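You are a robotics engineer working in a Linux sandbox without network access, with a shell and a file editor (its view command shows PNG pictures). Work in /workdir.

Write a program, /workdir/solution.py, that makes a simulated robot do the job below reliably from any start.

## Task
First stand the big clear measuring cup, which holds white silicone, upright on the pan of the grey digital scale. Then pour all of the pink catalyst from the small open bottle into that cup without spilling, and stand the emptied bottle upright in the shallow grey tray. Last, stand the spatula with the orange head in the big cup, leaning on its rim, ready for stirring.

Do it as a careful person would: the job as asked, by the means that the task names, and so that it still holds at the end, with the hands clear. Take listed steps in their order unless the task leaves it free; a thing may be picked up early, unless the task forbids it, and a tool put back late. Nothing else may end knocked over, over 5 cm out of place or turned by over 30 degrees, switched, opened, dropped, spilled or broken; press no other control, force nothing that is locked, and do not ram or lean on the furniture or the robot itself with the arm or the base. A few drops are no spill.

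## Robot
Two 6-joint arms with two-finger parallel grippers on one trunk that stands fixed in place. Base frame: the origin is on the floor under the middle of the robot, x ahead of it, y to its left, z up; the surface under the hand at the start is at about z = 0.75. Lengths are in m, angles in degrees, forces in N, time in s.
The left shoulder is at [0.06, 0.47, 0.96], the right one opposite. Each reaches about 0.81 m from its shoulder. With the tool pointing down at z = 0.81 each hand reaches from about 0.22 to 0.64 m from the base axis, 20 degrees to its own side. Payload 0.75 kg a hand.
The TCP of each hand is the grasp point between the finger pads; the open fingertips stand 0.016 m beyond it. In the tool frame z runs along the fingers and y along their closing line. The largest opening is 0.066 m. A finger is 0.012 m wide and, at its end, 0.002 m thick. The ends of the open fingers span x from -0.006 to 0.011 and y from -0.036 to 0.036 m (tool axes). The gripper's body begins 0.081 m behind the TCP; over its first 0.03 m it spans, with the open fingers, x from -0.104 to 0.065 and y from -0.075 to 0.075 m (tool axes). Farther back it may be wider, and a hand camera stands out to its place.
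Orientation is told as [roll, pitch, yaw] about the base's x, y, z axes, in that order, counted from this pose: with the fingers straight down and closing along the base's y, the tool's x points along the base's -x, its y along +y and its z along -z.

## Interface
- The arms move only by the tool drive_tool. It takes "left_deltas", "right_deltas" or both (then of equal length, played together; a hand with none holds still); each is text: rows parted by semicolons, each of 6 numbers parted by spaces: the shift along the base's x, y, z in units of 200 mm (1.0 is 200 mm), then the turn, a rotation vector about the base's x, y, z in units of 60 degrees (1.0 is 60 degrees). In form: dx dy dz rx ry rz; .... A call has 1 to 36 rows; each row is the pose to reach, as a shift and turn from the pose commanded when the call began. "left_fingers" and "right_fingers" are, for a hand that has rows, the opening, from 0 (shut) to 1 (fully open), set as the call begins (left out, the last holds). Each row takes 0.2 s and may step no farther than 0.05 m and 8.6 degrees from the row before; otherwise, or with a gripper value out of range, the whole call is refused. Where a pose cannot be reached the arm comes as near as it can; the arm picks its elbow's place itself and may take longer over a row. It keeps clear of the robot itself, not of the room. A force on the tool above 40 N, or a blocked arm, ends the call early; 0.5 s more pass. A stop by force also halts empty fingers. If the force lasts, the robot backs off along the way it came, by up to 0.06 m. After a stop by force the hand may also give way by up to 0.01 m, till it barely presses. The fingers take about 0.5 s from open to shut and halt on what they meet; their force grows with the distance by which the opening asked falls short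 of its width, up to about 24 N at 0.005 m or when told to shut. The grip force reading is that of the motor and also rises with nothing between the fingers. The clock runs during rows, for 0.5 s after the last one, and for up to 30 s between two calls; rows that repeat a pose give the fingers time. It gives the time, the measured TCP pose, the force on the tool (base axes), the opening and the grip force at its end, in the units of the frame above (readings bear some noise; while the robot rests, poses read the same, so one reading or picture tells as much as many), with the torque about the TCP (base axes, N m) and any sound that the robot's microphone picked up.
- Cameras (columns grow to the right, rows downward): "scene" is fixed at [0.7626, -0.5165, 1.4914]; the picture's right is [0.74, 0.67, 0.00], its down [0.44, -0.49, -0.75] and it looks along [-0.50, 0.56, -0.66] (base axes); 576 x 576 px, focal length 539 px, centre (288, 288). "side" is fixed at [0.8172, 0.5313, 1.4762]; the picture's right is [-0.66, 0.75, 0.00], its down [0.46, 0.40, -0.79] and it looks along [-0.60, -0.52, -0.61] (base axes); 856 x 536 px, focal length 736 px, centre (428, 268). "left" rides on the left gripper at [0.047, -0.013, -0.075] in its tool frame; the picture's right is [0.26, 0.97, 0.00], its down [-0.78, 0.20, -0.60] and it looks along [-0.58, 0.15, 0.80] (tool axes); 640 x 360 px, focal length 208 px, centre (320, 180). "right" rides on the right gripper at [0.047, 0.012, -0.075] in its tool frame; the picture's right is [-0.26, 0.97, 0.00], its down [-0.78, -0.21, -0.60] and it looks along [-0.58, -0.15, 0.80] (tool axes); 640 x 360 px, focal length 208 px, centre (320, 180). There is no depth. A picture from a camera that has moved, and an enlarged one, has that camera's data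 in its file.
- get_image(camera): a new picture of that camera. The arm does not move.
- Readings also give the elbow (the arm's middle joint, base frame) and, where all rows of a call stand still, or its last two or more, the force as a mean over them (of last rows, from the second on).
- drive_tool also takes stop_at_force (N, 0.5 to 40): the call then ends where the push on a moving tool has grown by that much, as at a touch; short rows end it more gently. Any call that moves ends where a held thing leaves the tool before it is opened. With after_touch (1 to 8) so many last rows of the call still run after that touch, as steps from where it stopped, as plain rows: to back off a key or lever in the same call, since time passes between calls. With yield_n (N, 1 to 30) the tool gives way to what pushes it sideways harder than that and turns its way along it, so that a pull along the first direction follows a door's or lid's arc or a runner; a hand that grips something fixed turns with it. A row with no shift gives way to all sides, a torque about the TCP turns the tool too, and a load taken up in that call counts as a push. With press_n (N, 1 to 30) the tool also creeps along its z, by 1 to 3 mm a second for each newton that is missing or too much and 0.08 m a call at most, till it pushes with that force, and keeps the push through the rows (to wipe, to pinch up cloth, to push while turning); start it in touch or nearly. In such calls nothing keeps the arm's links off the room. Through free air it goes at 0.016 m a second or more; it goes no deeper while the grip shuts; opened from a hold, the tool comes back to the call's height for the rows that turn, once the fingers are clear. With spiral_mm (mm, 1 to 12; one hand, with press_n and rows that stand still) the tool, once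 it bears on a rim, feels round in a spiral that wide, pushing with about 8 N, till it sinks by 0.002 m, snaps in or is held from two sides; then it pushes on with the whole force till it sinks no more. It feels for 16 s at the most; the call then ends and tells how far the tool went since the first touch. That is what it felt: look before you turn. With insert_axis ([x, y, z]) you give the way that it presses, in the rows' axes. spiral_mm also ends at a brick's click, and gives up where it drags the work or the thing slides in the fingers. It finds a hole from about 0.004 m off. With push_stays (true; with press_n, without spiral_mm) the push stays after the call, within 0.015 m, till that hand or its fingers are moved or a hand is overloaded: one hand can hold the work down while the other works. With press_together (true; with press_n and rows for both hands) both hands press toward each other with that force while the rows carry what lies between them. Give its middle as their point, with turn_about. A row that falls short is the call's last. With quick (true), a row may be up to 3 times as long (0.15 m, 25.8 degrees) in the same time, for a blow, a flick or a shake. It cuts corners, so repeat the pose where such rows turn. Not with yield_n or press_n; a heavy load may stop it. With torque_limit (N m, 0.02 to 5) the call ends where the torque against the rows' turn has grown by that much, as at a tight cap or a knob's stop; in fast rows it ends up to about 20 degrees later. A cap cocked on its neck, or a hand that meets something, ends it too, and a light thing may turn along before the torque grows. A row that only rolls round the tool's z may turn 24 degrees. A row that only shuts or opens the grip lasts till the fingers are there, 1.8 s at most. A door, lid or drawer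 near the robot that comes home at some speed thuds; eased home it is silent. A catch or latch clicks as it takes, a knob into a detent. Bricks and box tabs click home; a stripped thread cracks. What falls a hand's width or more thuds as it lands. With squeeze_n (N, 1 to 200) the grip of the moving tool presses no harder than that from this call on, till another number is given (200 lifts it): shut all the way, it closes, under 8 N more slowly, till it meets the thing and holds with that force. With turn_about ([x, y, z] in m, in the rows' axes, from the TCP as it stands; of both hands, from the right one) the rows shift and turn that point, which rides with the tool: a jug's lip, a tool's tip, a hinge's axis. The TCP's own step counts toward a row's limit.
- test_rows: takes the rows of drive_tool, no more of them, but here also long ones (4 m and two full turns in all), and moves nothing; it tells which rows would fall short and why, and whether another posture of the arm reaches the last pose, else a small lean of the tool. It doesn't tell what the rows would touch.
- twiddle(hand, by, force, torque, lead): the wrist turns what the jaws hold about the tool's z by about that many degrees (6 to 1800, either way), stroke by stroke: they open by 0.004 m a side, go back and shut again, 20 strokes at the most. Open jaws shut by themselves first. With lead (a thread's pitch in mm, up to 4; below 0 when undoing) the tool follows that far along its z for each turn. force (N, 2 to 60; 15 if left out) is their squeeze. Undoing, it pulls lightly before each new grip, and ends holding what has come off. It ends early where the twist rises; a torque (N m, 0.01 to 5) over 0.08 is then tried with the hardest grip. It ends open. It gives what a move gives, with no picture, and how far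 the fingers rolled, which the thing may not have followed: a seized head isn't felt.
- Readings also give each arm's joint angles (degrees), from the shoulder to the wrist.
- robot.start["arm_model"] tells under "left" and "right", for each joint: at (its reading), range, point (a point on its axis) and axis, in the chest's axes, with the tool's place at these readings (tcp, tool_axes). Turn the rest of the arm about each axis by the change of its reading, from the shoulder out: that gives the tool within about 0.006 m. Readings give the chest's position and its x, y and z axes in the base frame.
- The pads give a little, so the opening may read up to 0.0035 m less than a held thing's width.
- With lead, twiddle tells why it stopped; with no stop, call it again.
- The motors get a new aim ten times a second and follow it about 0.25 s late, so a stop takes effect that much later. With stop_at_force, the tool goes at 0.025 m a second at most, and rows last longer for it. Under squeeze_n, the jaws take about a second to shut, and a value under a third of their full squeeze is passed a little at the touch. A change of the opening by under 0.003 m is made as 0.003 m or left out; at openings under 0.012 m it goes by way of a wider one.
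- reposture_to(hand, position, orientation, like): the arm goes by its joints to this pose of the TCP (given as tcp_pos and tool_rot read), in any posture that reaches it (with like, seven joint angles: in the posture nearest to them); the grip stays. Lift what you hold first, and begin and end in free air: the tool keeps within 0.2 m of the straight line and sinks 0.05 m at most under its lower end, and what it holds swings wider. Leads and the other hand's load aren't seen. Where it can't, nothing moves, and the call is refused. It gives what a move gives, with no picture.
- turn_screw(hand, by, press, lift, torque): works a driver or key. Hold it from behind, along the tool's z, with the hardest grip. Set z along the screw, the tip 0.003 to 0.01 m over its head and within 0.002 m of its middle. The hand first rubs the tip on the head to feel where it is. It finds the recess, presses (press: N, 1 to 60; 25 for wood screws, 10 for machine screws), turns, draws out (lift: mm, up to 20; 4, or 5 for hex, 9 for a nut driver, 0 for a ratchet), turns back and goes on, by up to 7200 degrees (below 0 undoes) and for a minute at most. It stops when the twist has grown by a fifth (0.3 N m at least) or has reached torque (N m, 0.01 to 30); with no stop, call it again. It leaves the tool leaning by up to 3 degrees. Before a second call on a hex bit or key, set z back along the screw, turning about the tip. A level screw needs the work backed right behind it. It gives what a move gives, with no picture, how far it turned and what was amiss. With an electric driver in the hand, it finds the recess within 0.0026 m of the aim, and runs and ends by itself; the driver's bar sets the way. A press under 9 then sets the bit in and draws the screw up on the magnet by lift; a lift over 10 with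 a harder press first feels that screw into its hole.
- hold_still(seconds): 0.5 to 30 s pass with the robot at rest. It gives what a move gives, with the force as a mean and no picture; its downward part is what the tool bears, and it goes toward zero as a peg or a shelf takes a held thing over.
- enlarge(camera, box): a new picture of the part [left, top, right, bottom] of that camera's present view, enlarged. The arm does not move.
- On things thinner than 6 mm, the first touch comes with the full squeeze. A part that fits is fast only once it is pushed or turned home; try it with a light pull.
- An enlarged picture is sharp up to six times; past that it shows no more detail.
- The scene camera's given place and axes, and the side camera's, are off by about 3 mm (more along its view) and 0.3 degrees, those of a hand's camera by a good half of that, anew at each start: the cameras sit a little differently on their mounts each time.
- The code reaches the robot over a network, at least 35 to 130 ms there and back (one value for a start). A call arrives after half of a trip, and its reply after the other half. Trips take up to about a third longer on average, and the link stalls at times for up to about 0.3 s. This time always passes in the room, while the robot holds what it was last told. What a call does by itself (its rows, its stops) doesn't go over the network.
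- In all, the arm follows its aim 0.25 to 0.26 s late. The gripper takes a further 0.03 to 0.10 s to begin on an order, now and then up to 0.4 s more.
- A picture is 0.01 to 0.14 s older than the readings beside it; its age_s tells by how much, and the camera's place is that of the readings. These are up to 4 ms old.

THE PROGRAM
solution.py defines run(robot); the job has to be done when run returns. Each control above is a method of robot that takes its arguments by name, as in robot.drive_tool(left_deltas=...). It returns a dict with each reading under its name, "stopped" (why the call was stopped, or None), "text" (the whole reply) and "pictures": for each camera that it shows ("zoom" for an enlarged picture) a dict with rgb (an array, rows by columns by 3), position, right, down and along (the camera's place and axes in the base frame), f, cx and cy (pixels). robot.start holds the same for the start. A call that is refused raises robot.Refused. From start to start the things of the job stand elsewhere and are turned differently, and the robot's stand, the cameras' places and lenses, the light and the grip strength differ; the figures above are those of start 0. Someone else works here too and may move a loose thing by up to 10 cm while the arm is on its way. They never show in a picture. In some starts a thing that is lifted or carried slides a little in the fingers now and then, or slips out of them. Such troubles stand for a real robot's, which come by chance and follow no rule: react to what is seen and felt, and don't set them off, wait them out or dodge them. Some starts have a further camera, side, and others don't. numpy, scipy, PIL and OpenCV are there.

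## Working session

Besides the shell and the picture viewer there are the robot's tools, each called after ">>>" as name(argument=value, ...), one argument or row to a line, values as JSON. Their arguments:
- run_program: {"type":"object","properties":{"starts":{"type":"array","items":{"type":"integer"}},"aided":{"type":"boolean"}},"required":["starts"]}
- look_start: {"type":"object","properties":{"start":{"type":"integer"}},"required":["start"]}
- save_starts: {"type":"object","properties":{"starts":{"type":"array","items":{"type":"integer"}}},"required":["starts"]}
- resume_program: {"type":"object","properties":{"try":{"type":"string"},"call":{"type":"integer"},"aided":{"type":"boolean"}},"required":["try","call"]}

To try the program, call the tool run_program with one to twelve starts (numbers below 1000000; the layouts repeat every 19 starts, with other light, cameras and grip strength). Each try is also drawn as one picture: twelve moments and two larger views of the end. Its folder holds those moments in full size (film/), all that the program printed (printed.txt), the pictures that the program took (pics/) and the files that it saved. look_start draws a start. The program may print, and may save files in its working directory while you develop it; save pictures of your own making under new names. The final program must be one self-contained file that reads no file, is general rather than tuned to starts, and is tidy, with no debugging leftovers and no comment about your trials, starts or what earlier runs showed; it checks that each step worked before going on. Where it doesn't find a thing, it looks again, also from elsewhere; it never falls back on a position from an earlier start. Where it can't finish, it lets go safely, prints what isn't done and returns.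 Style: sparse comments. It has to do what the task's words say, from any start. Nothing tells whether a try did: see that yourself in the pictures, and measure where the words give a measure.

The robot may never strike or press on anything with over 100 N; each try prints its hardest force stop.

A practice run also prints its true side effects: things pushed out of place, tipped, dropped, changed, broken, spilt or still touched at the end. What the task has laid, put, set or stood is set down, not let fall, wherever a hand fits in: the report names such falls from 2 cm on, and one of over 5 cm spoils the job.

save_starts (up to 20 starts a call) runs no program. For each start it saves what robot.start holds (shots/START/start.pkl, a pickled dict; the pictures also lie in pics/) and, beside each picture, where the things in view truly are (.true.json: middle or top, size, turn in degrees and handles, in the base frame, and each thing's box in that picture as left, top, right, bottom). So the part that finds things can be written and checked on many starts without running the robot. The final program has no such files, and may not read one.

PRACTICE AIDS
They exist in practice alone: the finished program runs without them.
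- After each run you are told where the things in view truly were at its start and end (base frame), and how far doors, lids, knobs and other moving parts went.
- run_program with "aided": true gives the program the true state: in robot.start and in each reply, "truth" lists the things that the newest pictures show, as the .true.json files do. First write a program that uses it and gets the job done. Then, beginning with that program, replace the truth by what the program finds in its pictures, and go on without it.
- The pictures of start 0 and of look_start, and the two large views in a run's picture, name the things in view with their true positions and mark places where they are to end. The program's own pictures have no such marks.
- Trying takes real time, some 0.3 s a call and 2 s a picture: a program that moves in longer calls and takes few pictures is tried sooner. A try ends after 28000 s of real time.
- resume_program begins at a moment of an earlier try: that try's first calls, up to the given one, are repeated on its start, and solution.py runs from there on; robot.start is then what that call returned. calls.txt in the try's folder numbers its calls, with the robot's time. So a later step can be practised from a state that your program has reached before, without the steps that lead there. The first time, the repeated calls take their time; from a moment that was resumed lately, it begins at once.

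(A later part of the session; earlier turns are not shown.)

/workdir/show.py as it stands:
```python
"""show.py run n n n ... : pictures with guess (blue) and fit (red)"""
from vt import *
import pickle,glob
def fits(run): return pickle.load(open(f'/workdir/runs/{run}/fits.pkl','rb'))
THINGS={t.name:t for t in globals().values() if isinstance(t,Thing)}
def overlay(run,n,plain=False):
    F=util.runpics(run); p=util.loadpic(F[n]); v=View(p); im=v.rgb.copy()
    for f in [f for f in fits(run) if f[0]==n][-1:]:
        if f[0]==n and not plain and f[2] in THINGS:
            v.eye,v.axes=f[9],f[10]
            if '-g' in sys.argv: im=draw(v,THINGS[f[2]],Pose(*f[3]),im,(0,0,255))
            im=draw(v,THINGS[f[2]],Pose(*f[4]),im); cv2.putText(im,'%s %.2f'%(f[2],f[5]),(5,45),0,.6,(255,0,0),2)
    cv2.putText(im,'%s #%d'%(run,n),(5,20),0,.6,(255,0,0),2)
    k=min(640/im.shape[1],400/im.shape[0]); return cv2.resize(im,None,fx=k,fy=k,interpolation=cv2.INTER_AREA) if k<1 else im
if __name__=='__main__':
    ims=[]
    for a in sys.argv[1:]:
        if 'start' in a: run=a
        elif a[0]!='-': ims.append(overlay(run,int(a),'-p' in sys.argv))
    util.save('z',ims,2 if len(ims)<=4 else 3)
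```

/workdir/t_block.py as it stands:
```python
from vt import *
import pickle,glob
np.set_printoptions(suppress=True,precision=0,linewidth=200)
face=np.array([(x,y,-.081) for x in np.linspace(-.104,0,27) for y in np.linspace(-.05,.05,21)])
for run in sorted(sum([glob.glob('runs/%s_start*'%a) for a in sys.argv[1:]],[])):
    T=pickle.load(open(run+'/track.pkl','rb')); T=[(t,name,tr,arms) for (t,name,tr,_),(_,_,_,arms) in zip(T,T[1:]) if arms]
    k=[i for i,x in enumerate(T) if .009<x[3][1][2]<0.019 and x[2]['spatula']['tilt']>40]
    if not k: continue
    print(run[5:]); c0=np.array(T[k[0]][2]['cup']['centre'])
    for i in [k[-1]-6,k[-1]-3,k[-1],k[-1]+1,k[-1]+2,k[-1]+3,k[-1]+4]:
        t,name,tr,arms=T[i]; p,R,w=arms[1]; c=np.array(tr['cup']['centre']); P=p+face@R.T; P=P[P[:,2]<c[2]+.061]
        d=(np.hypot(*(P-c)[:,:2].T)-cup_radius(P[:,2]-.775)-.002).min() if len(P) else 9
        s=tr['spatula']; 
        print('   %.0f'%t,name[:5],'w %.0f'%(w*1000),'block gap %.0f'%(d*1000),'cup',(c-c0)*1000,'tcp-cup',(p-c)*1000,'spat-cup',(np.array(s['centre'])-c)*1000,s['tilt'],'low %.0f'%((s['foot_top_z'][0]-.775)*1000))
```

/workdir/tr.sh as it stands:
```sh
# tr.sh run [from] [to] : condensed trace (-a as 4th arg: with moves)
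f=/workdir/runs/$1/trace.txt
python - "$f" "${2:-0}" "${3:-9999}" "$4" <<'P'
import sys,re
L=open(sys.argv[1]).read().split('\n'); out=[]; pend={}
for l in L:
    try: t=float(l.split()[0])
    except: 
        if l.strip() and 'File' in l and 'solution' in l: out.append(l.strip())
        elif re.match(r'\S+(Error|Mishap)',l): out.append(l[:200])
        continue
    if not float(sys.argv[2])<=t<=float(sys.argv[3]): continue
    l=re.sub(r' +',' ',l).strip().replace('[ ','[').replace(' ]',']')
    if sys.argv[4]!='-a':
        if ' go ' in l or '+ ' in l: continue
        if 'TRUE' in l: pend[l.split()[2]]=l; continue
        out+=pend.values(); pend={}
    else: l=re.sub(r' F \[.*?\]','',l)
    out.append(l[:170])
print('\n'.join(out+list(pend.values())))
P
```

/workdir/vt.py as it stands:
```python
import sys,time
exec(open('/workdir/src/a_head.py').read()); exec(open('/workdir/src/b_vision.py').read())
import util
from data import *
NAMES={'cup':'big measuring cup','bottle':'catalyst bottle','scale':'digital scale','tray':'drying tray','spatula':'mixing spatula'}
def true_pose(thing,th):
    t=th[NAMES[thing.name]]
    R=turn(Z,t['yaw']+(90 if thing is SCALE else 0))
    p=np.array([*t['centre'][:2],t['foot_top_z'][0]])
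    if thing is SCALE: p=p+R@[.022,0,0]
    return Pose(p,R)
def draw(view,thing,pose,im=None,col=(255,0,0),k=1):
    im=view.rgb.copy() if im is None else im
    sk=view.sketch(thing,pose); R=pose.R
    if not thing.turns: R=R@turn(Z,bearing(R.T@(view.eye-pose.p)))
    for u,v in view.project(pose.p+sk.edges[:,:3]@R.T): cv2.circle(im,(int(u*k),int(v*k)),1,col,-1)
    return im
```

View /workdir/runs/023_start49/film.png

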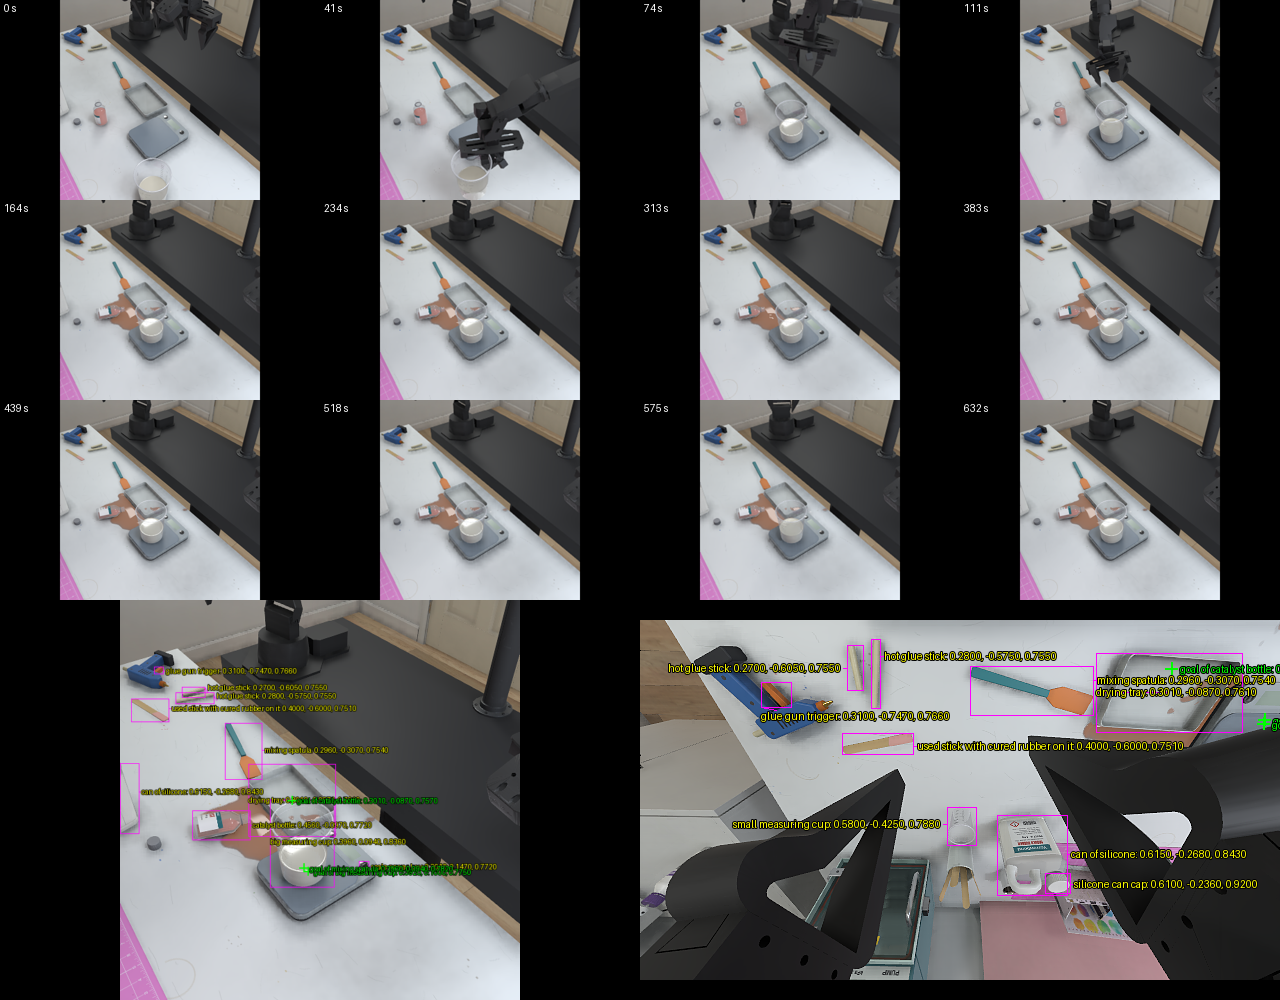

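```bash
cd /workdir && for f in runs/01[3-8]*/trace.txt runs/023*/trace.txt; do awk -v f=$f '/fingers right 0 0.0[34]/{w=$5; t=$1; getline; sub(/.*bottle/,""); print f, t, w, $0}' $f; done | sed 's/runs.//; s/.trace.txt//' | sed 's/  */ /g' | sort -k3 -n; cat slips.py; python slips.py 013 014 015 016 017 018 023 | grep -i bottle
```

```text
016_start7 106.7 0.0374 0.67 seen 0.88 [0.054 0.001 0.017] up [-47.2 -0.5] yaw -126
023_start49 133.5 0.0392 1.00 seen 0.88 [0.049 0.002 0.022] up [-47. -1.3] yaw -123
017_start13 111.9 0.0395 1.22 seen 0.84 [ 0.046 -0.002 0.021] up [-47.1 1.3] yaw -130
018_start13 110.9 0.0395 1.20 seen 0.82 [ 0.047 -0.003 0.02 ] up [-47.4 1.4] yaw -130
023_start48 112.3 0.0396 1.12 seen 0.85 [ 0.046 -0.002 0.02 ] up [-47. 0.1] yaw -116
017_start16 109.8 0.0399 0.88 seen 0.85 [ 0.045 -0.001 0.023] up [-45.4 0.3] yaw -126
018_start15 113.7 0.0399 1.17 seen 0.83 [ 0.047 -0.001 0.02 ] up [-47. -0.1] yaw -127
023_start39 112.6 0.04 0.70 seen 0.91 [0.046 0.002 0.022] up [-45.6 -0.7] yaw -116
017_start15 115.5 0.0401 1.18 seen 0.84 [ 0.046 -0.002 0.022] up [-46.9 0.7] yaw -127
017_start17 128.6 0.0401 0.96 seen 0.86 [ 0.049 -0.003 0.022] up [-46.9 0.6] yaw -127
018_start16 142.8 0.0401 0.81 seen 0.86 [ 0.04 -0.001 0.024] up [-43.7 -0.3] yaw -127
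018_start17 111.3 0.0401 1.10 seen 0.84 [ 0.046 -0.003 0.022] up [-46.4 1. ] yaw -128
023_start42 117.5 0.0403 1.01 seen 0.86 [ 0.048 -0.001 0.019] up [-47.6 0.1] yaw -122
018_start18 109.0 0.0404 1.04 seen 0.81 [0.048 0.002 0.021] up [-46.7 -1.2] yaw -121
016_start8 106.6 0.0405 0.89 seen 0.84 [ 0.045 -0.002 0.025] up [-44.7 1.1] yaw -128
023_start46 116.6 0.0405 1.01 seen 0.88 [0.049 0.001 0.02 ] up [-46.9 0.2] yaw -125
016_start11 108.5 0.0406 1.07 seen 0.80 [0.045 0. 0.024] up [-45.2 -0.7] yaw -125
017_start18 109.3 0.0406 1.07 seen 0.80 [0.047 0.002 0.02 ] up [-46.7 -1.4] yaw -121
016_start12 111.8 0.0407 0.86 seen 0.82 [0.045 0.001 0.022] up [-46.9 -0.9] yaw -122
017_start14 113.2 0.0407 0.97 seen 0.91 [0.043 0.001 0.03 ] up [-43.9 -3. ] yaw -129
018_start14 104.8 0.0407 1.03 seen 0.90 [0.041 0.001 0.028] up [-44.2 -2.9] yaw -128
016_start10 107.5 0.0408 0.90 seen 0.86 [ 0.041 -0.001 0.023] up [-44.8 0.7] yaw -119
016_start6 113.6 0.0408 0.85 seen 0.83 [0.045 0.001 0.023] up [-46. 1.5] yaw -119
013_start4 97.7 0.0409 0.59 seen 0.92 [ 0.511 -0.074 0.754] up [-0.8 1.3] yaw -0
023_start47 118.8 0.0409 0.88 seen 0.87 [0.034 0.001 0.022] up [-43.6 -1.2] yaw -116
014_start3 104.8 0.0421 [0.469, -0.043, 0.811] yaw -135.0 tilt 1
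014_start5 104.8 0.0426 [0.59, -0.15, 0.804] yaw 75.0 tilt 2
013_start9 90.5 0.0427 0.57 seen 0.94 [0.5 0.093 0.754] up [ 3.2 -1.3] yaw 0
014_start2 98.2 0.0427 [0.535, -0.017, 0.805] yaw -153.0 tilt 2
014_start7 102.1 0.0428 [0.502, -0.125, 0.804] yaw -125.0 tilt 1
013_start0 97.9 0.043 0.57 seen 1.00 [ 0.464 -0.197 0.751] up [2.3 0.8] yaw 1
014_start0 101.9 0.043 [0.46, -0.2, 0.817] yaw -127.0 tilt 1
"""slips.py runs... : jumps of held things in the tool frame, and moves of things that nobody touches"""
import pickle,sys,glob,numpy as np
np.set_printoptions(suppress=True,precision=0)
W={'cup':(0,0.001,0.012),'bottle':(1,0.036,0.0455),'spatula':(1,0.009,0.019)}
for run in [r for a in sys.argv[1:] for r in sorted(glob.glob('runs/'+a+'*'))]:
    try: T=pickle.load(open(run+'/track.pkl','rb'))
    except Exception: continue
    out=[]; last={}; prev={}
    for (t,name,truth,_),(_,_,_,arms) in zip(T,T[1:]):
        if not arms or name not in ('drive_tool','reposture_to'): continue
        for k,v in truth.items():
            c=np.array(v['centre']); held=False
            if k in W:
                i,a,b=W[k]; p,R,w=arms[i]; loc=R.T@(c-p)
                held=a<w<b and np.linalg.norm(loc)<0.13 and not (k=='bottle' and abs(w-0.04)<0.0008 and np.linalg.norm(loc)>0.05)
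                if held and k in last and np.linalg.norm(loc-last[k])>0.008:
                    out.append('%.0f %s slid %s z=%.3f'%(t,k,(loc-last[k])*1000,c[2]))
                if held: last[k]=loc
                elif k in last:
                    del last[k]; held=True
                    if w<a: out.append('%.0f %s LOST hand z=%.3f'%(t,k,p[2]))
            if k in prev and not held and np.linalg.norm(c-prev[k])>0.008:
                d=min(np.linalg.norm(a[0]-prev[k]) for a in arms)
                out.append('%.0f %s moved %s hand %.0f mm off'%(t,k,(c-prev[k])*1000,d*1000))
            prev[k]=c
    print(run[5:],'; '.join(out)[:600])
013_start9 28 cup slid [-2.  2. 10.] z=0.854; 101 bottle slid [ 3.  8. -1.] z=1.028; 196 spatula moved [-65.  21.   0.] hand 71 mm off; 250 spatula slid [-8. -2.  1.] z=1.078; 260 spatula slid [ 9. -1. -1.] z=1.046
014_start2 268 bottle moved [ -3. -16.   2.] hand 180 mm off; 270 bottle moved [ 1. 13. -2.] hand 206 mm off
014_start3 111 bottle slid [ 0.  8. -1.] z=0.992; 223 spatula LOST hand z=0.897; 317 bottle moved [ -6. -21.   2.] hand 173 mm off; 319 bottle moved [ 4. 16. -2.] hand 197 mm off
014_start7 104 bottle slid [17. -0. 22.] z=0.804; 107 bottle LOST hand z=0.993
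016_start7 169 bottle LOST hand z=1.011; 172 bottle moved [-42.  25.  -7.] hand 50 mm off; 173 bottle moved [ -18.  -11. -125.] hand 27 mm off
017_start14 141 cup moved [ 9. -4. -1.] hand 139 mm off; 144 cup moved [ 8. -4.  3.] hand 144 mm off; 149 cup moved [ 2. -9.  2.] hand 143 mm off; 152 cup moved [ 6. -6.  5.] hand 134 mm off; 154 cup moved [-6.  4. -5.] hand 122 mm off; 171 bottle slid [-5.  7. -0.] z=1.013; 174 bottle slid [1. 9. 0.] z=1.008; 176 bottle slid [6. 6. 0.] z=1.002
018_start14 164 bottle slid [-3.  8.  2.] z=1.008; 166 bottle slid [ 4.  8. -1.] z=1.013
023_start49 46 cup slid [ 1. -2. 10.] z=0.870; 142 bottle LOST hand z=0.994
```

```bash
cd /workdir && python show.py 023_start49 42 43 44 -p; grep -n "" runs/023_start49/calls.txt | sed -n 100,108p | cut -c1-400
```

```text
100:100 131.2 s drive_tool
101:101 131.3 s get_image
102:102 133.5 s drive_tool
103:103 133.6 s get_image
104:104 135.8 s drive_tool
105:105 137.2 s drive_tool
106:106 137.3 s get_image
107:107 141.6 s drive_tool
108:108 143.4 s drive_tool
```

View /workdir/my/z.png

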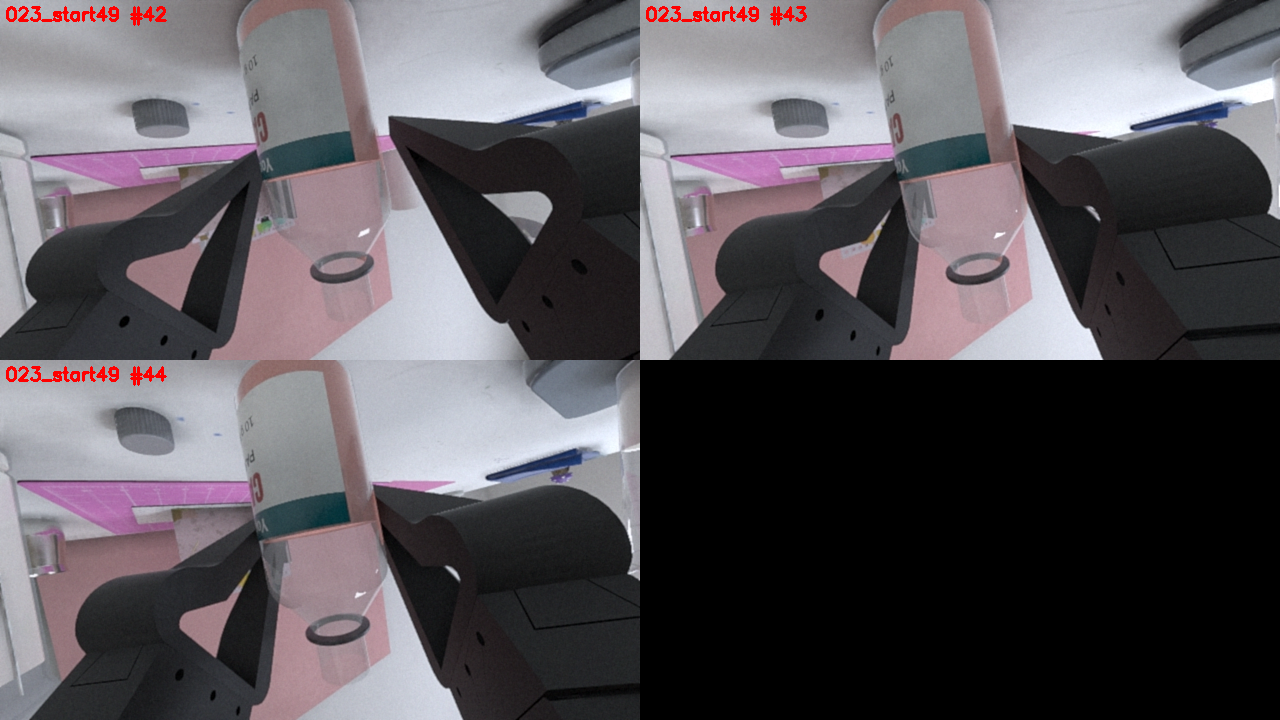

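```bash
cd /workdir && cat > solution.py <<'E'
import numpy as np
from scipy.spatial.transform import Rotation
np.set_printoptions(suppress=True,precision=1)
def run(robot):
    def show(r):
        p=np.array(r['right_tcp_pos']); b=[t for t in r['truth'] if t['name']=='catalyst bottle']
        print(r['t'],'w',r['right_gripper_width'],r['right_finger_force'],'z %.3f'%p[2],b and ((np.array(b[0]['centre'])-p)*1000,b[0]['tilt']),r['stopped'])
    for k in range(14):
        show(robot.drive_tool(right_deltas="0 0 0.03 0 0 0; 0 0 0.06 0 0 0"))
    for k in range(4):
        show(robot.drive_tool(right_deltas="0 0 0 0 0 0"))
E
```

```text
(no output)
```

>>> resume_program(
  try="023_start49",
  call=106,
  aided=true,
)

```text
start 49: the program ran to its end; ended at 155 s after 18 calls; force stops 0; side effects: catalyst bottle was dropped, not set down; picture: runs/024_start49/film.png
truly, at the start (base frame, m): big measuring cup middle [0.516, 0.272, 0.811], turned -69.0 degrees; scale pan top [0.392, 0.1, 0.775], turned -88.0 degrees; catalyst bottle middle [0.501, -0.09, 0.804], turned 34.0 degrees; drying tray middle [0.301, -0.087, 0.761], turned 87.0 degrees; mixing spatula middle [0.296, -0.307, 0.754], turned 77.0 degrees; scale power key middle [0.301, 0.147, 0.772], slid to -0.0 (shut 0.0, open 0.002); scale tare key middle [0.301, 0.053, 0.772], slid to -0.0 (shut 0.0, open 0.002); digital scale middle [0.37, 0.1, 0.762], turned -90.0 degrees; silicone can cap middle [0.61, -0.236, 0.92], turned -82.0 degrees
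truly, at the end (base frame, m): big measuring cup middle [0.396, 0.094, 0.836], turned -83.0 degrees; scale pan top [0.392, 0.1, 0.775], turned -88.0 degrees; catalyst bottle middle [0.501, -0.073, 0.804], turned 28.0 degrees; drying tray middle [0.301, -0.087, 0.761], turned 87.0 degrees; mixing spatula middle [0.296, -0.307, 0.754], turned 77.0 degrees; silicone can cap middle [0.61, -0.236, 0.92], turned -82.0 degrees; catalyst bottle cap middle [0.58, -0.14, 0.757], turned -90.0 degrees; can of silicone middle [0.615, -0.268, 0.843], turned -82.0 degrees; digital scale middle [0.37, 0.1, 0.762], turned -90.0 degrees; scale tare key middle [0.301, 0.053, 0.772], slid to -0.0 (shut 0.0, open 0.002); scale power key middle [0.301, 0.147, 0.772], slid to -0.0 (shut 0.0, open 0.002); card mould box middle [0.821, -0.058, 0.829], turned -92.0 degrees; cutting mat middle [0.833, -0.01, 0.751], turned -92.0 degrees; small steel pot middle [0.814, -0.277, 0.782], turned -90.0 degrees
truly, parts that move: scale power key slides from 0 (shut) to 2 (open) mm: -0 at the start, -0 to -0 on the way, -0 at the end; scale tare key slides from 0 (shut) to 2 (open) mm: -0 at the start, -0 to -0 on the way, -0 at the end; glue gun trigger turns from 0 (shut) to 20 (open) degrees: -0 at the start, -0 to -0 on the way, -0 at the end
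138.4 w 0.0392 29.5 z 0.846 (array([ -7. , -12. ,  -1.7]), 1) None
139.4 w 0.0392 28.7 z 0.857 (array([ -7.6, -11.8,  -1.6]), 1) None
140.4 w 0.0392 28.9 z 0.866 (array([ -8. , -12. ,  -2.4]), 0) None
141.4 w 0.0392 28.9 z 0.877 (array([ -7.3, -11.4,  -2.2]), 0) None
142.5 w 0.0392 28.8 z 0.889 (array([ -7.7, -11. ,  -2.2]), 0) None
143.5 w 0.0392 28.9 z 0.900 (array([ -8. , -11.8,  -2.1]), 0) None
144.5 w 0.0392 29.3 z 0.912 (array([ -7.8, -11.6,  -2.2]), 0) None
145.5 w 0.0392 28.8 z 0.925 (array([ -8. , -11.2,  -1.9]), 0) None
146.7 w 0.0392 28.2 z 0.936 (array([ -7.6, -11.7,  -1.7]), 0) None
147.7 w 0.0392 28.9 z 0.948 (array([ -7.7, -11.1,  -1.8]), 0) None
148.7 w 0.0403 0.0 z 0.961 (array([-11.5, -17.2, -74.8]), 14) None
149.7 w 0.0 22.4 z 0.964 (array([  -8.6,    1.4, -159.7]), 0) stopped in row 1 (right hand): the held thing left the tool; the commanded pose is now the measured one
150.8 w 0.0 22.7 z 0.962 (array([  -7. ,    2.6, -157.6]), 0) None
151.8 w 0.0 23.3 z 0.967 (array([  -7.9,    2.1, -163.3]), 0) None
152.6 w 0.0 22.5 z 0.968 (array([  -8.1,    2. , -163.9]), 0) None
153.4 w 0.0 22.6 z 0.969 (array([  -8.1,    1.9, -164.7]), 0) None
154.2 w 0.0 22.6 z 0.969 (array([  -8.3,    1.8, -165.2]), 0) None
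155.1 w 0.0 22.4 z 0.970 (array([  -8.3,    1.6, -165.9]), 0) None
```

```bash
cd /workdir && sh tr.sh 023_start39 276 292 -a | cut -c1-150; sh tr.sh 023_start48 262 278 -a | cut -c1-150;  grep -E "^ *27[0-9]\.[0-9] +go" runs/023_start48/trace.txt | grep -o "F \[[^]]*\]"; sh tr.sh 023_start49 150 260 | grep -v "fit [0-9]* s" | head -30
```

```text
277.3 TRUE spatula [0.385, 0.118, 0.901] yaw -85.0 tilt 70
277.3 go r [0.38 0.126 0.959 21. 168.] err [0.8 0.2 -0.] off [4. 3. 12. -1. 2.] w 0.0135 q [62 36 0 81 -2 -6 172] #195
278.3 TRUE spatula [0.386, 0.118, 0.893] yaw -87.0 tilt 69
278.3 go r [0.381 0.127 0.95 22. 168.] err [1.5 -0.2 0.2] off [4. 3. 12. -1. 2.] w 0.0135 q [62 37 0 80 1 -5 169] #196
279.3 TRUE spatula [0.386, 0.118, 0.891] yaw -86.0 tilt 69
279.3 go r [0.381 0.127 0.948 22. 168.] err [2. -0.1 0.6] off [4. 3. 12. -1. 2.] w 0.0135 q [62 37 0 80 -2 -5 173] #197
280.3 go r [0.381 0.127 0.946 22. 168.] err [2.3 0.1 2.2] off [4. 3. 12. -1. 2.] w 0.0135 q [62 37 0 80 -2 -5 172] #198
281.3 go r [0.381 0.127 0.944 22. 168.] err [2.6 0.3 3.4] off [4. 3. 12. -1. 2.] w 0.0135 q [62 38 0 80 -2 -5 172] #199
282.3 TRUE spatula [0.387, 0.119, 0.888] yaw -86.0 tilt 69
282.3 go r [0.381 0.127 0.942 22. 168.] err [2.6 0.4 3.1] off [4. 3. 12. -1. 2.] w 0.0135 q [62 38 0 80 -2 -6 172] #200
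283.3 go r [0.381 0.127 0.94 22. 168.] err [3.2 0.3 4.5] off [4. 3. 12. -1. 2.] w 0.0135 q [62 38 0 80 -1 -6 171] #201
284.3 TRUE spatula [0.388, 0.119, 0.885] yaw -86.0 tilt 69
284.3 go r [0.381 0.127 0.938 22. 168.] err [3.2 0.5 4.6] off [4. 3. 12. -1. 2.] w 0.0135 q [62 38 0 80 -1 -6 171] #202
285.4 go r [0.381 0.127 0.936 22. 168.] err [2.8 0.6 4.9] off [4. 3. 12. -1. 2.] w 0.0135 q [62 38 0 80 -1 -6 172] #203
286.4 TRUE spatula [0.388, 0.119, 0.883] yaw -86.0 tilt 69
286.4 go r [0.381 0.127 0.934 22. 168.] err [2.8 0.7 6.4] off [4. 3. 12. -1. 2.] w 0.0135 q [62 38 0 80 -2 -6 172] #204
287.3 go r [0.381 0.127 0.932 22. 168.] err [3. 1. 8.4] off [4. 3. 12. -1. 2.] w 0.0135 q [62 38 0 80 -1 -7 172] #205
288.4 go r [0.381 0.127 0.935 22. 168.] err [3.1 0.9 4.9] off [4. 3. 12. -1. 2.] w 0.0135 q [62 38 0 80 -1 -7 171] #206
288.4 touch right 4.5
289.8 TRUE cup [0.391, 0.101, 0.836] yaw 42.0 tilt 0
289.8 TRUE spatula [0.393, 0.121, 0.883] yaw -101.0 tilt 63
289.8 fingers right 0.35 0.0235
291.4 TRUE cup [0.4, 0.115, 0.836] yaw 41.0 tilt 0
291.4 TRUE spatula [0.426, 0.113, 0.875] yaw 177.0 tilt 58
291.4 fingers right 0.6 0.0394
262.6 TRUE spatula [0.403, 0.071, 1.032] yaw 141.0 tilt 91
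262.6 go r [0.406 0.052 1.091 5. -168.] err [-2.2 2.7 -8.7] off [-9. 3. 15. -2. -0.] w 0.0134 q [57 19 0 94 -1 -18 -168] #186
263.5 TRUE spatula [0.405, 0.07, 1.034] yaw 139.0 tilt 91
263.5 go r [0.406 0.052 1.091 5. -168.] err [-0.1 1.2 -7.3] off [-7. -0. 24. -3. -0.] w 0.0134 q [57 19 0 94 0 -18 -168] #187
264.6 TRUE spatula [0.407, 0.068, 1.04] yaw 135.0 tilt 92
264.6 go r [0.406 0.052 1.091 5. -168.] err [1.3 -0.8 -0.8] off [-7. -1. 31. -3. -0.] w 0.0134 q [57 19 0 94 0 -18 -169] #188
267.0 TRUE spatula [0.41, 0.075, 0.986] yaw 167.0 tilt 85
267.0 go r [0.416 0.072 1.016 14. -168.] err [-2.9 -8.1 21.5] off [-7. -1. 31. -3. -0.] w 0.0134 q [57 24 0 92 1 -14 -170] #189
268.3 TRUE spatula [0.412, 0.081, 0.963] yaw 177.0 tilt 83
268.3 go r [0.416 0.072 1.016 14. -168.] err [0.3 -1.3 -1.8] off [-4. 7. 10. -1. -0.] w 0.0134 q [57 27 0 91 0 -14 -168] #190
270.1 TRUE spatula [0.413, 0.087, 0.917] yaw -164.0 tilt 76
270.1 go r [0.419 0.084 0.97 21. -168.] err [0.9 -1.6 -1.] off [-4. 7. 10. -1. -0.] w 0.0134 q [58 32 0 86 2 -8 -170] #191
271.0 TRUE spatula [0.412, 0.09, 0.91] yaw -161.0 tilt 75
271.0 go r [0.42 0.086 0.962 22. -168.] err [0.5 -0.7 0.7] off [-4. 7. 10. -1. -0.] w 0.0134 q [58 33 0 85 0 -6 -169] #192
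272.0 TRUE spatula [0.412, 0.09, 0.907] yaw -161.0 tilt 75
272.0 go r [0.42 0.086 0.96 22. -168.] err [0.8 -0.5 -0.2] off [-4. 7. 10. -1. -0.] w 0.0134 q [58 34 0 85 0 -6 -169] #193
273.0 go r [0.42 0.086 0.958 22. -168.] err [0.9 0. 0.8] off [-4. 7. 10. -1. -0.] w 0.0134 q [58 34 0 85 0 -7 -169] #194
273.9 go r [0.42 0.086 0.956 22. -168.] err [1.2 0.4 4.5] off [-4. 7. 10. -1. -0.] w 0.0134 q [58 34 0 85 0 -7 -169] #195
274.9 go r [0.42 0.086 0.96 22. -168.] err [1. 0.5 -1.1] off [-4. 7. 10. -1. -0.] w 0.0134 q [58 34 0 85 0 -7 -168] #196
274.9 touch right 11.6
276.9 TRUE cup [0.403, 0.096, 0.836] yaw 118.0 tilt 0
276.9 TRUE spatula [0.419, 0.096, 0.882] yaw -169.0 tilt 65
276.9 fingers right 0.35 0.0234
F [-9.5, -18.0, -0.4]
F [-10.3, -17.4, 0.5]
F [-7.2, -10.9, 4.0]
F [-5.9, -8.5, 3.8]
F [3.4, 3.1, 6.3]
F [-1.8, -3.5, 0.8]
181.1 fit 75 right bottle 0.43 seen 1.00 [0.461 -0.1 0.747] up [-0.4 0.9] yaw 1
181.1 sight bottle None
181.1 fit 75 right bottle 0.59 seen 0.14 [0.271 -0.181 0.75] up [0.1 0.1] yaw -0
181.1 sight bottle None
181.1 fit 75 right bottle 0.45 seen 1.00 [0.311 -0.267 0.748] up [-1.2 1.1] yaw 1
181.1 sight bottle None
183.7 fit 76 right bottle 0.63 seen 0.41 [0.452 -0.103 0.748] up [0.3 0.1] yaw 0
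183.7 sight bottle None
183.7 fit 76 right bottle 0.37 seen 1.00 [0.384 -0.559 0.749] up [-0.2 0.1] yaw -0
183.7 sight bottle None
183.7 fit 76 right bottle 0.36 seen 1.00 [0.689 -0.36 0.75] up [0.1 -0.7] yaw -0
183.7 sight bottle None
187.2 fit 77 right bottle 0.41 seen 1.00 [0.221 -0.081 0.747] up [-0.7 0.8] yaw 0
187.2 sight bottle None
187.2 fit 77 right bottle 0.36 seen 1.00 [0.317 0.054 0.75] up [-0.1 0.1] yaw 0
187.2 sight bottle None
187.2 fit 77 right bottle 0.38 seen 1.00 [0.456 -0.111 0.749] up [-0. -0.2] yaw 0
187.2 sight bottle None
190.2 fit 78 right bottle 0.93 seen 0.85 [0.318 -0.228 0.751] up [1.5 -0.3] yaw 2
190.2 learn right [-1. -0. 0.4 -1.7 0.9 -3.2] [-0.6 -1.7 2.2 2.4 0.4 -1.3]
190.2 fit 78 right bottle 0.84 seen 0.81 [0.324 -0.231 0.749] up [-0.5 0.1] yaw 1
190.2 sight bottle [0.324 -0.231 0.749]
196.3 fit 79 right bottle 0.24 seen 1.00 [0.317 -0.224 0.744] up [0.7 0.3] yaw 1
196.3 sight bottle None
196.3 MISHAP the bottle is not where it was
203.9 fingers right 1 0.0659
205.3 fingers right 1 0.0659
205.3 find bottle None
205.3 find bottle None
205.3 comb bottle None
```

```bash
cd /workdir && cat > solution.py <<'E'
import numpy as np
np.set_printoptions(suppress=True,precision=0)
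def run(robot):
    def show(r):
        T={t['name']:t for t in r['truth']}; c=T['big measuring cup']; s=T['mixing spatula']
        print(r.get('t',''),'cup',(np.array(c['centre'])-[.389,.09,.836])*1000,c['tilt'],'sp',(np.array(s['centre'])-c['centre'])*1000,s['tilt'],s['yaw'],'low %.0f'%(s['foot_top_z'][0]*1000-775))
    show(robot.drive_tool(right_deltas="0 0 0 0 0 0"))
    show(robot.drive_tool(right_deltas="0 0 0 0 0 0",right_fingers=0.3))
    for k in range(24):
        show(robot.get_image(camera='right'))
    show(robot.drive_tool(right_deltas="0 0 0 0 0 0",right_fingers=0.6))
E
```

```text
(no output)
```

>>> resume_program(
  try="023_start39",
  call=206,
  aided=true,
)

```text
start 39: the program ran to its end; ended at 294 s after 27 calls; force stops 0; side effects: none; picture: runs/025_start39/film.png
truly, at the start (base frame, m): big measuring cup middle [0.449, 0.359, 0.811], turned 70.0 degrees; scale pan top [0.392, 0.1, 0.775], turned -88.0 degrees; catalyst bottle middle [0.414, -0.042, 0.804], turned 171.0 degrees; drying tray middle [0.29, -0.08, 0.761], turned -90.0 degrees; mixing spatula middle [0.314, -0.274, 0.754], turned -136.0 degrees; scale power key middle [0.301, 0.147, 0.772], slid to -0.0 (shut 0.0, open 0.002); hot glue stick middle [0.28, -0.575, 0.755], turned -15.0 degrees; hot glue stick middle [0.27, -0.605, 0.755], turned -2.0 degrees; scale tare key middle [0.301, 0.053, 0.772], slid to -0.0 (shut 0.0, open 0.002); digital scale middle [0.37, 0.1, 0.762], turned -90.0 degrees; used stick with cured rubber on it middle [0.4, -0.6, 0.751], turned -78.0 degrees
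truly, at the end (base frame, m): big measuring cup middle [0.395, 0.135, 0.836], turned 39.0 degrees; scale pan top [0.392, 0.1, 0.775], turned -88.0 degrees; catalyst bottle middle [0.298, -0.079, 0.808], turned 179.0 degrees; drying tray middle [0.291, -0.078, 0.761], turned -90.0 degrees; mixing spatula middle [0.395, 0.161, 0.875], turned -89.0 degrees; digital scale middle [0.37, 0.1, 0.762], turned -90.0 degrees; scale power key middle [0.301, 0.147, 0.772], slid to -0.0 (shut 0.0, open 0.002); scale tare key middle [0.301, 0.053, 0.772], slid to -0.0 (shut 0.0, open 0.002); catalyst bottle cap middle [0.58, -0.14, 0.757], turned -90.0 degrees; silicone can cap middle [0.61, -0.236, 0.92], turned -82.0 degrees
truly, parts that move: scale power key slides from 0 (shut) to 2 (open) mm: -0 at the start, -0 to -0 on the way, -0 at the end; scale tare key slides from 0 (shut) to 2 (open) mm: -0 at the start, -0 to -0 on the way, -0 at the end; glue gun trigger turns from 0 (shut) to 20 (open) degrees: -0 at the start, -0 to -0 on the way, -0 at the end
289.1 cup [1. 0. 0.] 0 sp [-2. 29. 47.] 69 -86.0 low 3
290.1 cup [0. 7. 0.] 0 sp [-2. 23. 48.] 67 -86.0 low 5
 cup [0. 7. 0.] 0 sp [11. 28. 46.] 62 -101.0 low 8
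 cup [1. 9. 0.] 0 sp [ 6. 26. 45.] 61 -98.0 low 8
 cup [ 3. 12.  0.] 0 sp [ 3. 20. 46.] 65 -104.0 low 4
 cup [ 3. 14.  0.] 0 sp [10. 23. 47.] 62 -108.0 low 8
 cup [ 4. 15.  0.] 0 sp [12. 25. 42.] 60 -108.0 low 5
 cup [ 6. 20.  0.] 0 sp [17. 22. 44.] 61 -114.0 low 6
 cup [ 6. 21.  0.] 0 sp [ 1. 27. 43.] 61 -92.0 low 5
 cup [ 5. 22.  0.] 0 sp [-6. 25. 45.] 61 -80.0 low 7
 cup [ 5. 22.  0.] 0 sp [12. 26. 44.] 61 -102.0 low 6
 cup [ 6. 24.  0.] 0 sp [ 1. 14. 47.] 68 -90.0 low 4
 cup [ 6. 24.  0.] 0 sp [-7. 24. 44.] 62 -82.0 low 5
 cup [ 5. 26.  0.] 0 sp [ 1. 25. 44.] 60 -86.0 low 7
 cup [ 6. 26.  0.] 0 sp [-4. 26. 42.] 60 -81.0 low 5
 cup [ 6. 27.  0.] 0 sp [-5. 27. 41.] 58 -81.0 low 7
 cup [ 6. 27.  0.] 0 sp [-2. 13. 47.] 68 -81.0 low 4
 cup [ 6. 28.  1.] 1 sp [11. 26. 44.] 60 -100.0 low 8
 cup [ 7. 30.  0.] 0 sp [ 5. 23. 47.] 62 -96.0 low 8
 cup [ 7. 32.  0.] 0 sp [ 6. 16. 48.] 66 -98.0 low 7
 cup [ 8. 33.  1.] 1 sp [17. 27. 49.] 58 -108.0 low 15
 cup [ 9. 35.  0.] 0 sp [ 6. 13. 52.] 71 -101.0 low 7
 cup [ 9. 35.  0.] 0 sp [ 6. 12. 52.] 72 -102.0 low 6
 cup [10. 38.  1.] 1 sp [18. 26. 48.] 58 -112.0 low 13
 cup [11. 39.  0.] 0 sp [ 3. 22. 46.] 61 -98.0 low 8
 cup [10. 42.  0.] 0 sp [-1. 19. 46.] 63 -85.0 low 7
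293.6 cup [ 6. 45.  0.] 0 sp [ 0. 26. 39.] 58 -89.0 low 4
```

```bash
cd /workdir && python t_block.py 016 017 018 | grep -E "start|9000" | awk '/start/{n=$0} /9000/{print n, $0}' | cut -c1-140; cat > my/rel.py <<'E'
import numpy as np
from scipy.spatial.transform import Rotation
np.set_printoptions(suppress=True,precision=0)
TILT,TIP,OPEN,DELAY=@ARGS@
def run(robot):
    S={}
    def note(r):
        T={t['name']:t for t in r['truth']}; c=T['big measuring cup']; s=T['mixing spatula']
        S.setdefault('c0',np.array(c['centre'])); S['c'],S['s']=c,s
        if 'right_tcp_pos' in r: S['p']=np.array(r['right_tcp_pos'])
        a,y=np.radians([s['tilt'],s['yaw']]); S['d']=np.array([np.cos(y),np.sin(y),0]); S['tip']=s['centre']+0.11*(np.cos(a)*S['d']-[0,0,np.sin(a)])
        return '%s%s %s/%s/%.0f'%((np.array(c['centre'])-S['c0'])[:2]*1000,'*'*int(c['tilt']),s['tilt'],int(s['yaw']),s['foot_top_z'][0]*1000-775)
    note(robot.drive_tool(right_deltas="0 0 0 0 0 0"))
    robot.hold_still(seconds=DELAY)
    if TILT:
      for k in range(3):
        shift=(np.array(S['c']['centre'])+TIP*S['d']-S['tip'])*[1,1,0]
        if k: shift=shift@S['d']*S['d']
        axis=np.cross(S['d'],[0,0,1])*(S['s']['tilt']-TILT)
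        rows='; '.join(' '.join('%.4f'%v for v in np.r_[shift/0.2,axis/60]*f) for f in np.linspace(0,1,9)[1:])
        print('lean',note(robot.drive_tool(right_deltas=rows,turn_about=list(S['tip']-S['p']))),'tip',(S['tip']-S['c']['centre'])*1000)
    for o in OPEN: print('open',o,note(robot.drive_tool(right_deltas="0 0 0 0 0 0",right_fingers=o)))
    print(' | '.join(note(robot.get_image(camera='right')) for k in range(4)))
    print(' | '.join(note(robot.hold_still(seconds=1)) for k in range(6)))
E
sed 's/@ARGS@/59,0.027,[0.6],0.5/' my/rel.py > solution.py
```

```text
016_start11    448 drive w 39 block gap 9000 cup [8. 2. 0.] tcp-cup [ 45. -28. 150.] spat-cup [11. 23. 38.] 58 low 4
016_start11    451 drive w 39 block gap 9000 cup [8. 2. 0.] tcp-cup [ -73. -110.  234.] spat-cup [11. 23. 38.] 58 low 4
016_start12    284 drive w 40 block gap 9000 cup [-4.  5.  0.] tcp-cup [-38.  35. 148.] spat-cup [-1. 25. 38.] 58 low 4
016_start12    287 drive w 40 block gap 9000 cup [-4.  5.  0.] tcp-cup [ -76. -102.  226.] spat-cup [-1. 25. 38.] 58 low 4
016_start8    420 drive w 39 block gap 9000 cup [6. 0. 1.] tcp-cup [ 45. -28. 161.] spat-cup [27.  3. 39.] 58 low 4
016_start8    423 drive w 39 block gap 9000 cup [6. 0. 1.] tcp-cup [ -79. -105.  232.] spat-cup [27.  3. 39.] 58 low 4
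018_start13    294 drive w 40 block gap 9000 cup [7. 5. 0.] tcp-cup [-28.  34. 153.] spat-cup [ 12. -25.  38.] 120 low 2
018_start13    297 drive w 40 block gap 9000 cup [7. 5. 0.] tcp-cup [ -75. -105.  230.] spat-cup [ 12. -25.  38.] 120 low 2
018_start14    265 drive w 14 block gap 9000 cup [0. 0. 0.] tcp-cup [ 40.   2. 166.] spat-cup [ 27.  12. 104.] 75 low 58
018_start14    277 drive w 40 block gap 9000 cup [0. 0. 0.] tcp-cup [ 46.  -7. 162.] spat-cup [14. 24. 37.] 58 low 4
018_start14    280 drive w 40 block gap 9000 cup [0. 0. 0.] tcp-cup [ -66. -101.  228.] spat-cup [14. 24. 37.] 58 low 4
018_start15    297 drive w 39 block gap 9000 cup [ 6. 17. -1.] tcp-cup [-31.  14. 160.] spat-cup [23. 15. 39.] 58 low 4
018_start15    300 drive w 39 block gap 9000 cup [ 6. 17. -1.] tcp-cup [ -81. -121.  233.] spat-cup [23. 15. 39.] 58 low 4
018_start16    316 drive w 39 block gap 9000 cup [15.  8. -1.] tcp-cup [-53.  18. 151.] spat-cup [ 21. -16.  39.] 58 low 4
018_start16    319 drive w 39 block gap 9000 cup [15.  8. -1.] tcp-cup [ -90. -107.  228.] spat-cup [ 21. -16.  39.] 58 low 4
018_start17    285 drive w 39 block gap 9000 cup [1. 3. 0.] tcp-cup [-27.  28. 167.] spat-cup [17. 20. 38.] 58 low 4
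018_start17    288 drive w 39 block gap 9000 cup [1. 3. 0.] tcp-cup [ -65. -112.  233.] spat-cup [17. 20. 38.] 58 low 4
018_start18    350 drive w 39 block gap 9000 cup [8. 7. 0.] tcp-cup [ 40. -34. 160.] spat-cup [26.  3. 39.] 58 low 4
018_start18    353 drive w 39 block gap 9000 cup [8. 7. 0.] tcp-cup [ -75. -112.  228.] spat-cup [26.  3. 39.] 58 low 4
```

>>> resume_program(
  try="023_start39",
  call=206,
  aided=true,
)

```text
start 39: the program ran to its end; ended at 308 s after 16 calls; force stops 0; side effects: none; picture: runs/026_start39/film.png
truly, at the start (base frame, m): big measuring cup middle [0.449, 0.359, 0.811], turned 70.0 degrees; scale pan top [0.392, 0.1, 0.775], turned -88.0 degrees; catalyst bottle middle [0.414, -0.042, 0.804], turned 171.0 degrees; drying tray middle [0.29, -0.08, 0.761], turned -90.0 degrees; mixing spatula middle [0.314, -0.274, 0.754], turned -136.0 degrees; scale power key middle [0.301, 0.147, 0.772], slid to -0.0 (shut 0.0, open 0.002); hot glue stick middle [0.28, -0.575, 0.755], turned -15.0 degrees; hot glue stick middle [0.27, -0.605, 0.755], turned -2.0 degrees; scale tare key middle [0.301, 0.053, 0.772], slid to -0.0 (shut 0.0, open 0.002); digital scale middle [0.37, 0.1, 0.762], turned -90.0 degrees; used stick with cured rubber on it middle [0.4, -0.6, 0.751], turned -78.0 degrees
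truly, at the end (base frame, m): big measuring cup middle [0.389, 0.095, 0.836], turned 43.0 degrees; scale pan top [0.392, 0.1, 0.775], turned -88.0 degrees; catalyst bottle middle [0.298, -0.079, 0.808], turned 179.0 degrees; drying tray middle [0.291, -0.078, 0.761], turned -90.0 degrees; mixing spatula middle [0.38, 0.12, 0.874], turned -70.0 degrees; digital scale middle [0.37, 0.1, 0.762], turned -90.0 degrees; scale power key middle [0.301, 0.147, 0.772], slid to -0.0 (shut 0.0, open 0.002); scale tare key middle [0.301, 0.053, 0.772], slid to -0.0 (shut 0.0, open 0.002); catalyst bottle cap middle [0.58, -0.14, 0.757], turned -90.0 degrees; silicone can cap middle [0.61, -0.236, 0.92], turned -82.0 degrees
truly, parts that move: scale power key slides from 0 (shut) to 2 (open) mm: -0 at the start, -0 to -0 on the way, -0 at the end; scale tare key slides from 0 (shut) to 2 (open) mm: -0 at the start, -0 to -0 on the way, -0 at the end
lean [ 0. -1.] 65/-85/3 tip [  3. -18. -56.]
lean [-2.  3.]**** 59/-89/6 tip [ -2. -28. -54.]
lean [-2.  4.]***** 59/-87/7 tip [ -0. -28. -54.]
open 0.6 [-2.  3.] 66/-71/6
[-2.  3.] 67/-64/7 | [-2.  2.] 64/-58/4 | [-2.  2.] 63/-51/4 | [-2.  2.] 65/-75/3
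[-1.  5.] 58/-70/4 | [-1.  5.] 58/-70/4 | [-1.  5.] 58/-70/4 | [-1.  5.] 58/-70/4 | [-1.  5.] 58/-70/4 | [-1.  5.] 58/-70/4
```

```bash
cd /workdir && sed 's/@ARGS@/0,0.027,[0.6],0.5/' my/rel.py > solution.py
```

```text
(no output)
```

>>> resume_program(
  try="023_start39",
  call=206,
  aided=true,
)

```text
start 39: the program ran to its end; ended at 301 s after 13 calls; force stops 0; side effects: none; picture: runs/027_start39/film.png
truly, at the start (base frame, m): big measuring cup middle [0.449, 0.359, 0.811], turned 70.0 degrees; scale pan top [0.392, 0.1, 0.775], turned -88.0 degrees; catalyst bottle middle [0.414, -0.042, 0.804], turned 171.0 degrees; drying tray middle [0.29, -0.08, 0.761], turned -90.0 degrees; mixing spatula middle [0.314, -0.274, 0.754], turned -136.0 degrees; scale power key middle [0.301, 0.147, 0.772], slid to -0.0 (shut 0.0, open 0.002); hot glue stick middle [0.28, -0.575, 0.755], turned -15.0 degrees; hot glue stick middle [0.27, -0.605, 0.755], turned -2.0 degrees; scale tare key middle [0.301, 0.053, 0.772], slid to -0.0 (shut 0.0, open 0.002); digital scale middle [0.37, 0.1, 0.762], turned -90.0 degrees; used stick with cured rubber on it middle [0.4, -0.6, 0.751], turned -78.0 degrees
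truly, at the end (base frame, m): big measuring cup middle [0.39, 0.09, 0.836], turned 42.0 degrees; scale pan top [0.392, 0.1, 0.775], turned -88.0 degrees; catalyst bottle middle [0.298, -0.079, 0.808], turned 179.0 degrees; drying tray middle [0.291, -0.078, 0.761], turned -90.0 degrees; mixing spatula middle [0.388, 0.116, 0.874], turned -85.0 degrees; digital scale middle [0.37, 0.1, 0.762], turned -90.0 degrees; scale power key middle [0.301, 0.147, 0.772], slid to -0.0 (shut 0.0, open 0.002); scale tare key middle [0.301, 0.053, 0.772], slid to -0.0 (shut 0.0, open 0.002); catalyst bottle cap middle [0.58, -0.14, 0.757], turned -90.0 degrees; silicone can cap middle [0.61, -0.236, 0.92], turned -82.0 degrees
truly, parts that move: scale power key slides from 0 (shut) to 2 (open) mm: -0 at the start, -0 to -0 on the way, -0 at the end; scale tare key slides from 0 (shut) to 2 (open) mm: -0 at the start, -0 to -0 on the way, -0 at the end
open 0.6 [0. 0.] 58/-85/4
[0. 0.] 58/-85/4 | [0. 0.] 58/-85/4 | [0. 0.] 58/-85/4 | [0. 0.] 58/-85/4
[0. 0.] 58/-85/4 | [0. 0.] 58/-85/4 | [0. 0.] 58/-85/4 | [0. 0.] 58/-85/4 | [0. 0.] 58/-85/4 | [0. 0.] 58/-85/4
```

```bash
cd /workdir && sed 's/@ARGS@/0,0.027,[1.0],0.8/' my/rel.py > solution.py
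```

```text
(no output)
```

>>> resume_program(
  try="023_start39",
  call=206,
  aided=true,
)

```text
start 39: the program ran to its end; ended at 302 s after 13 calls; force stops 0; side effects: none; picture: runs/028_start39/film.png
truly, at the start (base frame, m): big measuring cup middle [0.449, 0.359, 0.811], turned 70.0 degrees; scale pan top [0.392, 0.1, 0.775], turned -88.0 degrees; catalyst bottle middle [0.414, -0.042, 0.804], turned 171.0 degrees; drying tray middle [0.29, -0.08, 0.761], turned -90.0 degrees; mixing spatula middle [0.314, -0.274, 0.754], turned -136.0 degrees; scale power key middle [0.301, 0.147, 0.772], slid to -0.0 (shut 0.0, open 0.002); hot glue stick middle [0.28, -0.575, 0.755], turned -15.0 degrees; hot glue stick middle [0.27, -0.605, 0.755], turned -2.0 degrees; scale tare key middle [0.301, 0.053, 0.772], slid to -0.0 (shut 0.0, open 0.002); digital scale middle [0.37, 0.1, 0.762], turned -90.0 degrees; used stick with cured rubber on it middle [0.4, -0.6, 0.751], turned -78.0 degrees
truly, at the end (base frame, m): big measuring cup middle [0.39, 0.09, 0.836], turned 42.0 degrees; scale pan top [0.392, 0.1, 0.775], turned -88.0 degrees; catalyst bottle middle [0.298, -0.079, 0.808], turned 179.0 degrees; drying tray middle [0.291, -0.078, 0.761], turned -90.0 degrees; mixing spatula middle [0.388, 0.116, 0.874], turned -86.0 degrees; digital scale middle [0.37, 0.1, 0.762], turned -90.0 degrees; scale power key middle [0.301, 0.147, 0.772], slid to -0.0 (shut 0.0, open 0.002); scale tare key middle [0.301, 0.053, 0.772], slid to -0.0 (shut 0.0, open 0.002); catalyst bottle cap middle [0.58, -0.14, 0.757], turned -90.0 degrees; silicone can cap middle [0.61, -0.236, 0.92], turned -82.0 degrees
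truly, parts that move: scale power key slides from 0 (shut) to 2 (open) mm: -0 at the start, -0 to -0 on the way, -0 at the end; scale tare key slides from 0 (shut) to 2 (open) mm: -0 at the start, -0 to -0 on the way, -0 at the end
open 1.0 [0. 0.] 58/-86/4
[0. 0.] 58/-86/4 | [0. 0.] 58/-86/4 | [0. 0.] 58/-86/4 | [0. 0.] 58/-86/4
[0. 0.] 58/-86/4 | [0. 0.] 58/-86/4 | [0. 0.] 58/-86/4 | [0. 0.] 58/-86/4 | [0. 0.] 58/-86/4 | [0. 0.] 58/-86/4
```

```bash
cd /workdir && sed 's/@ARGS@/66,0.028,[0.6],0.8/' my/rel.py > solution.py
```

```text
(no output)
```

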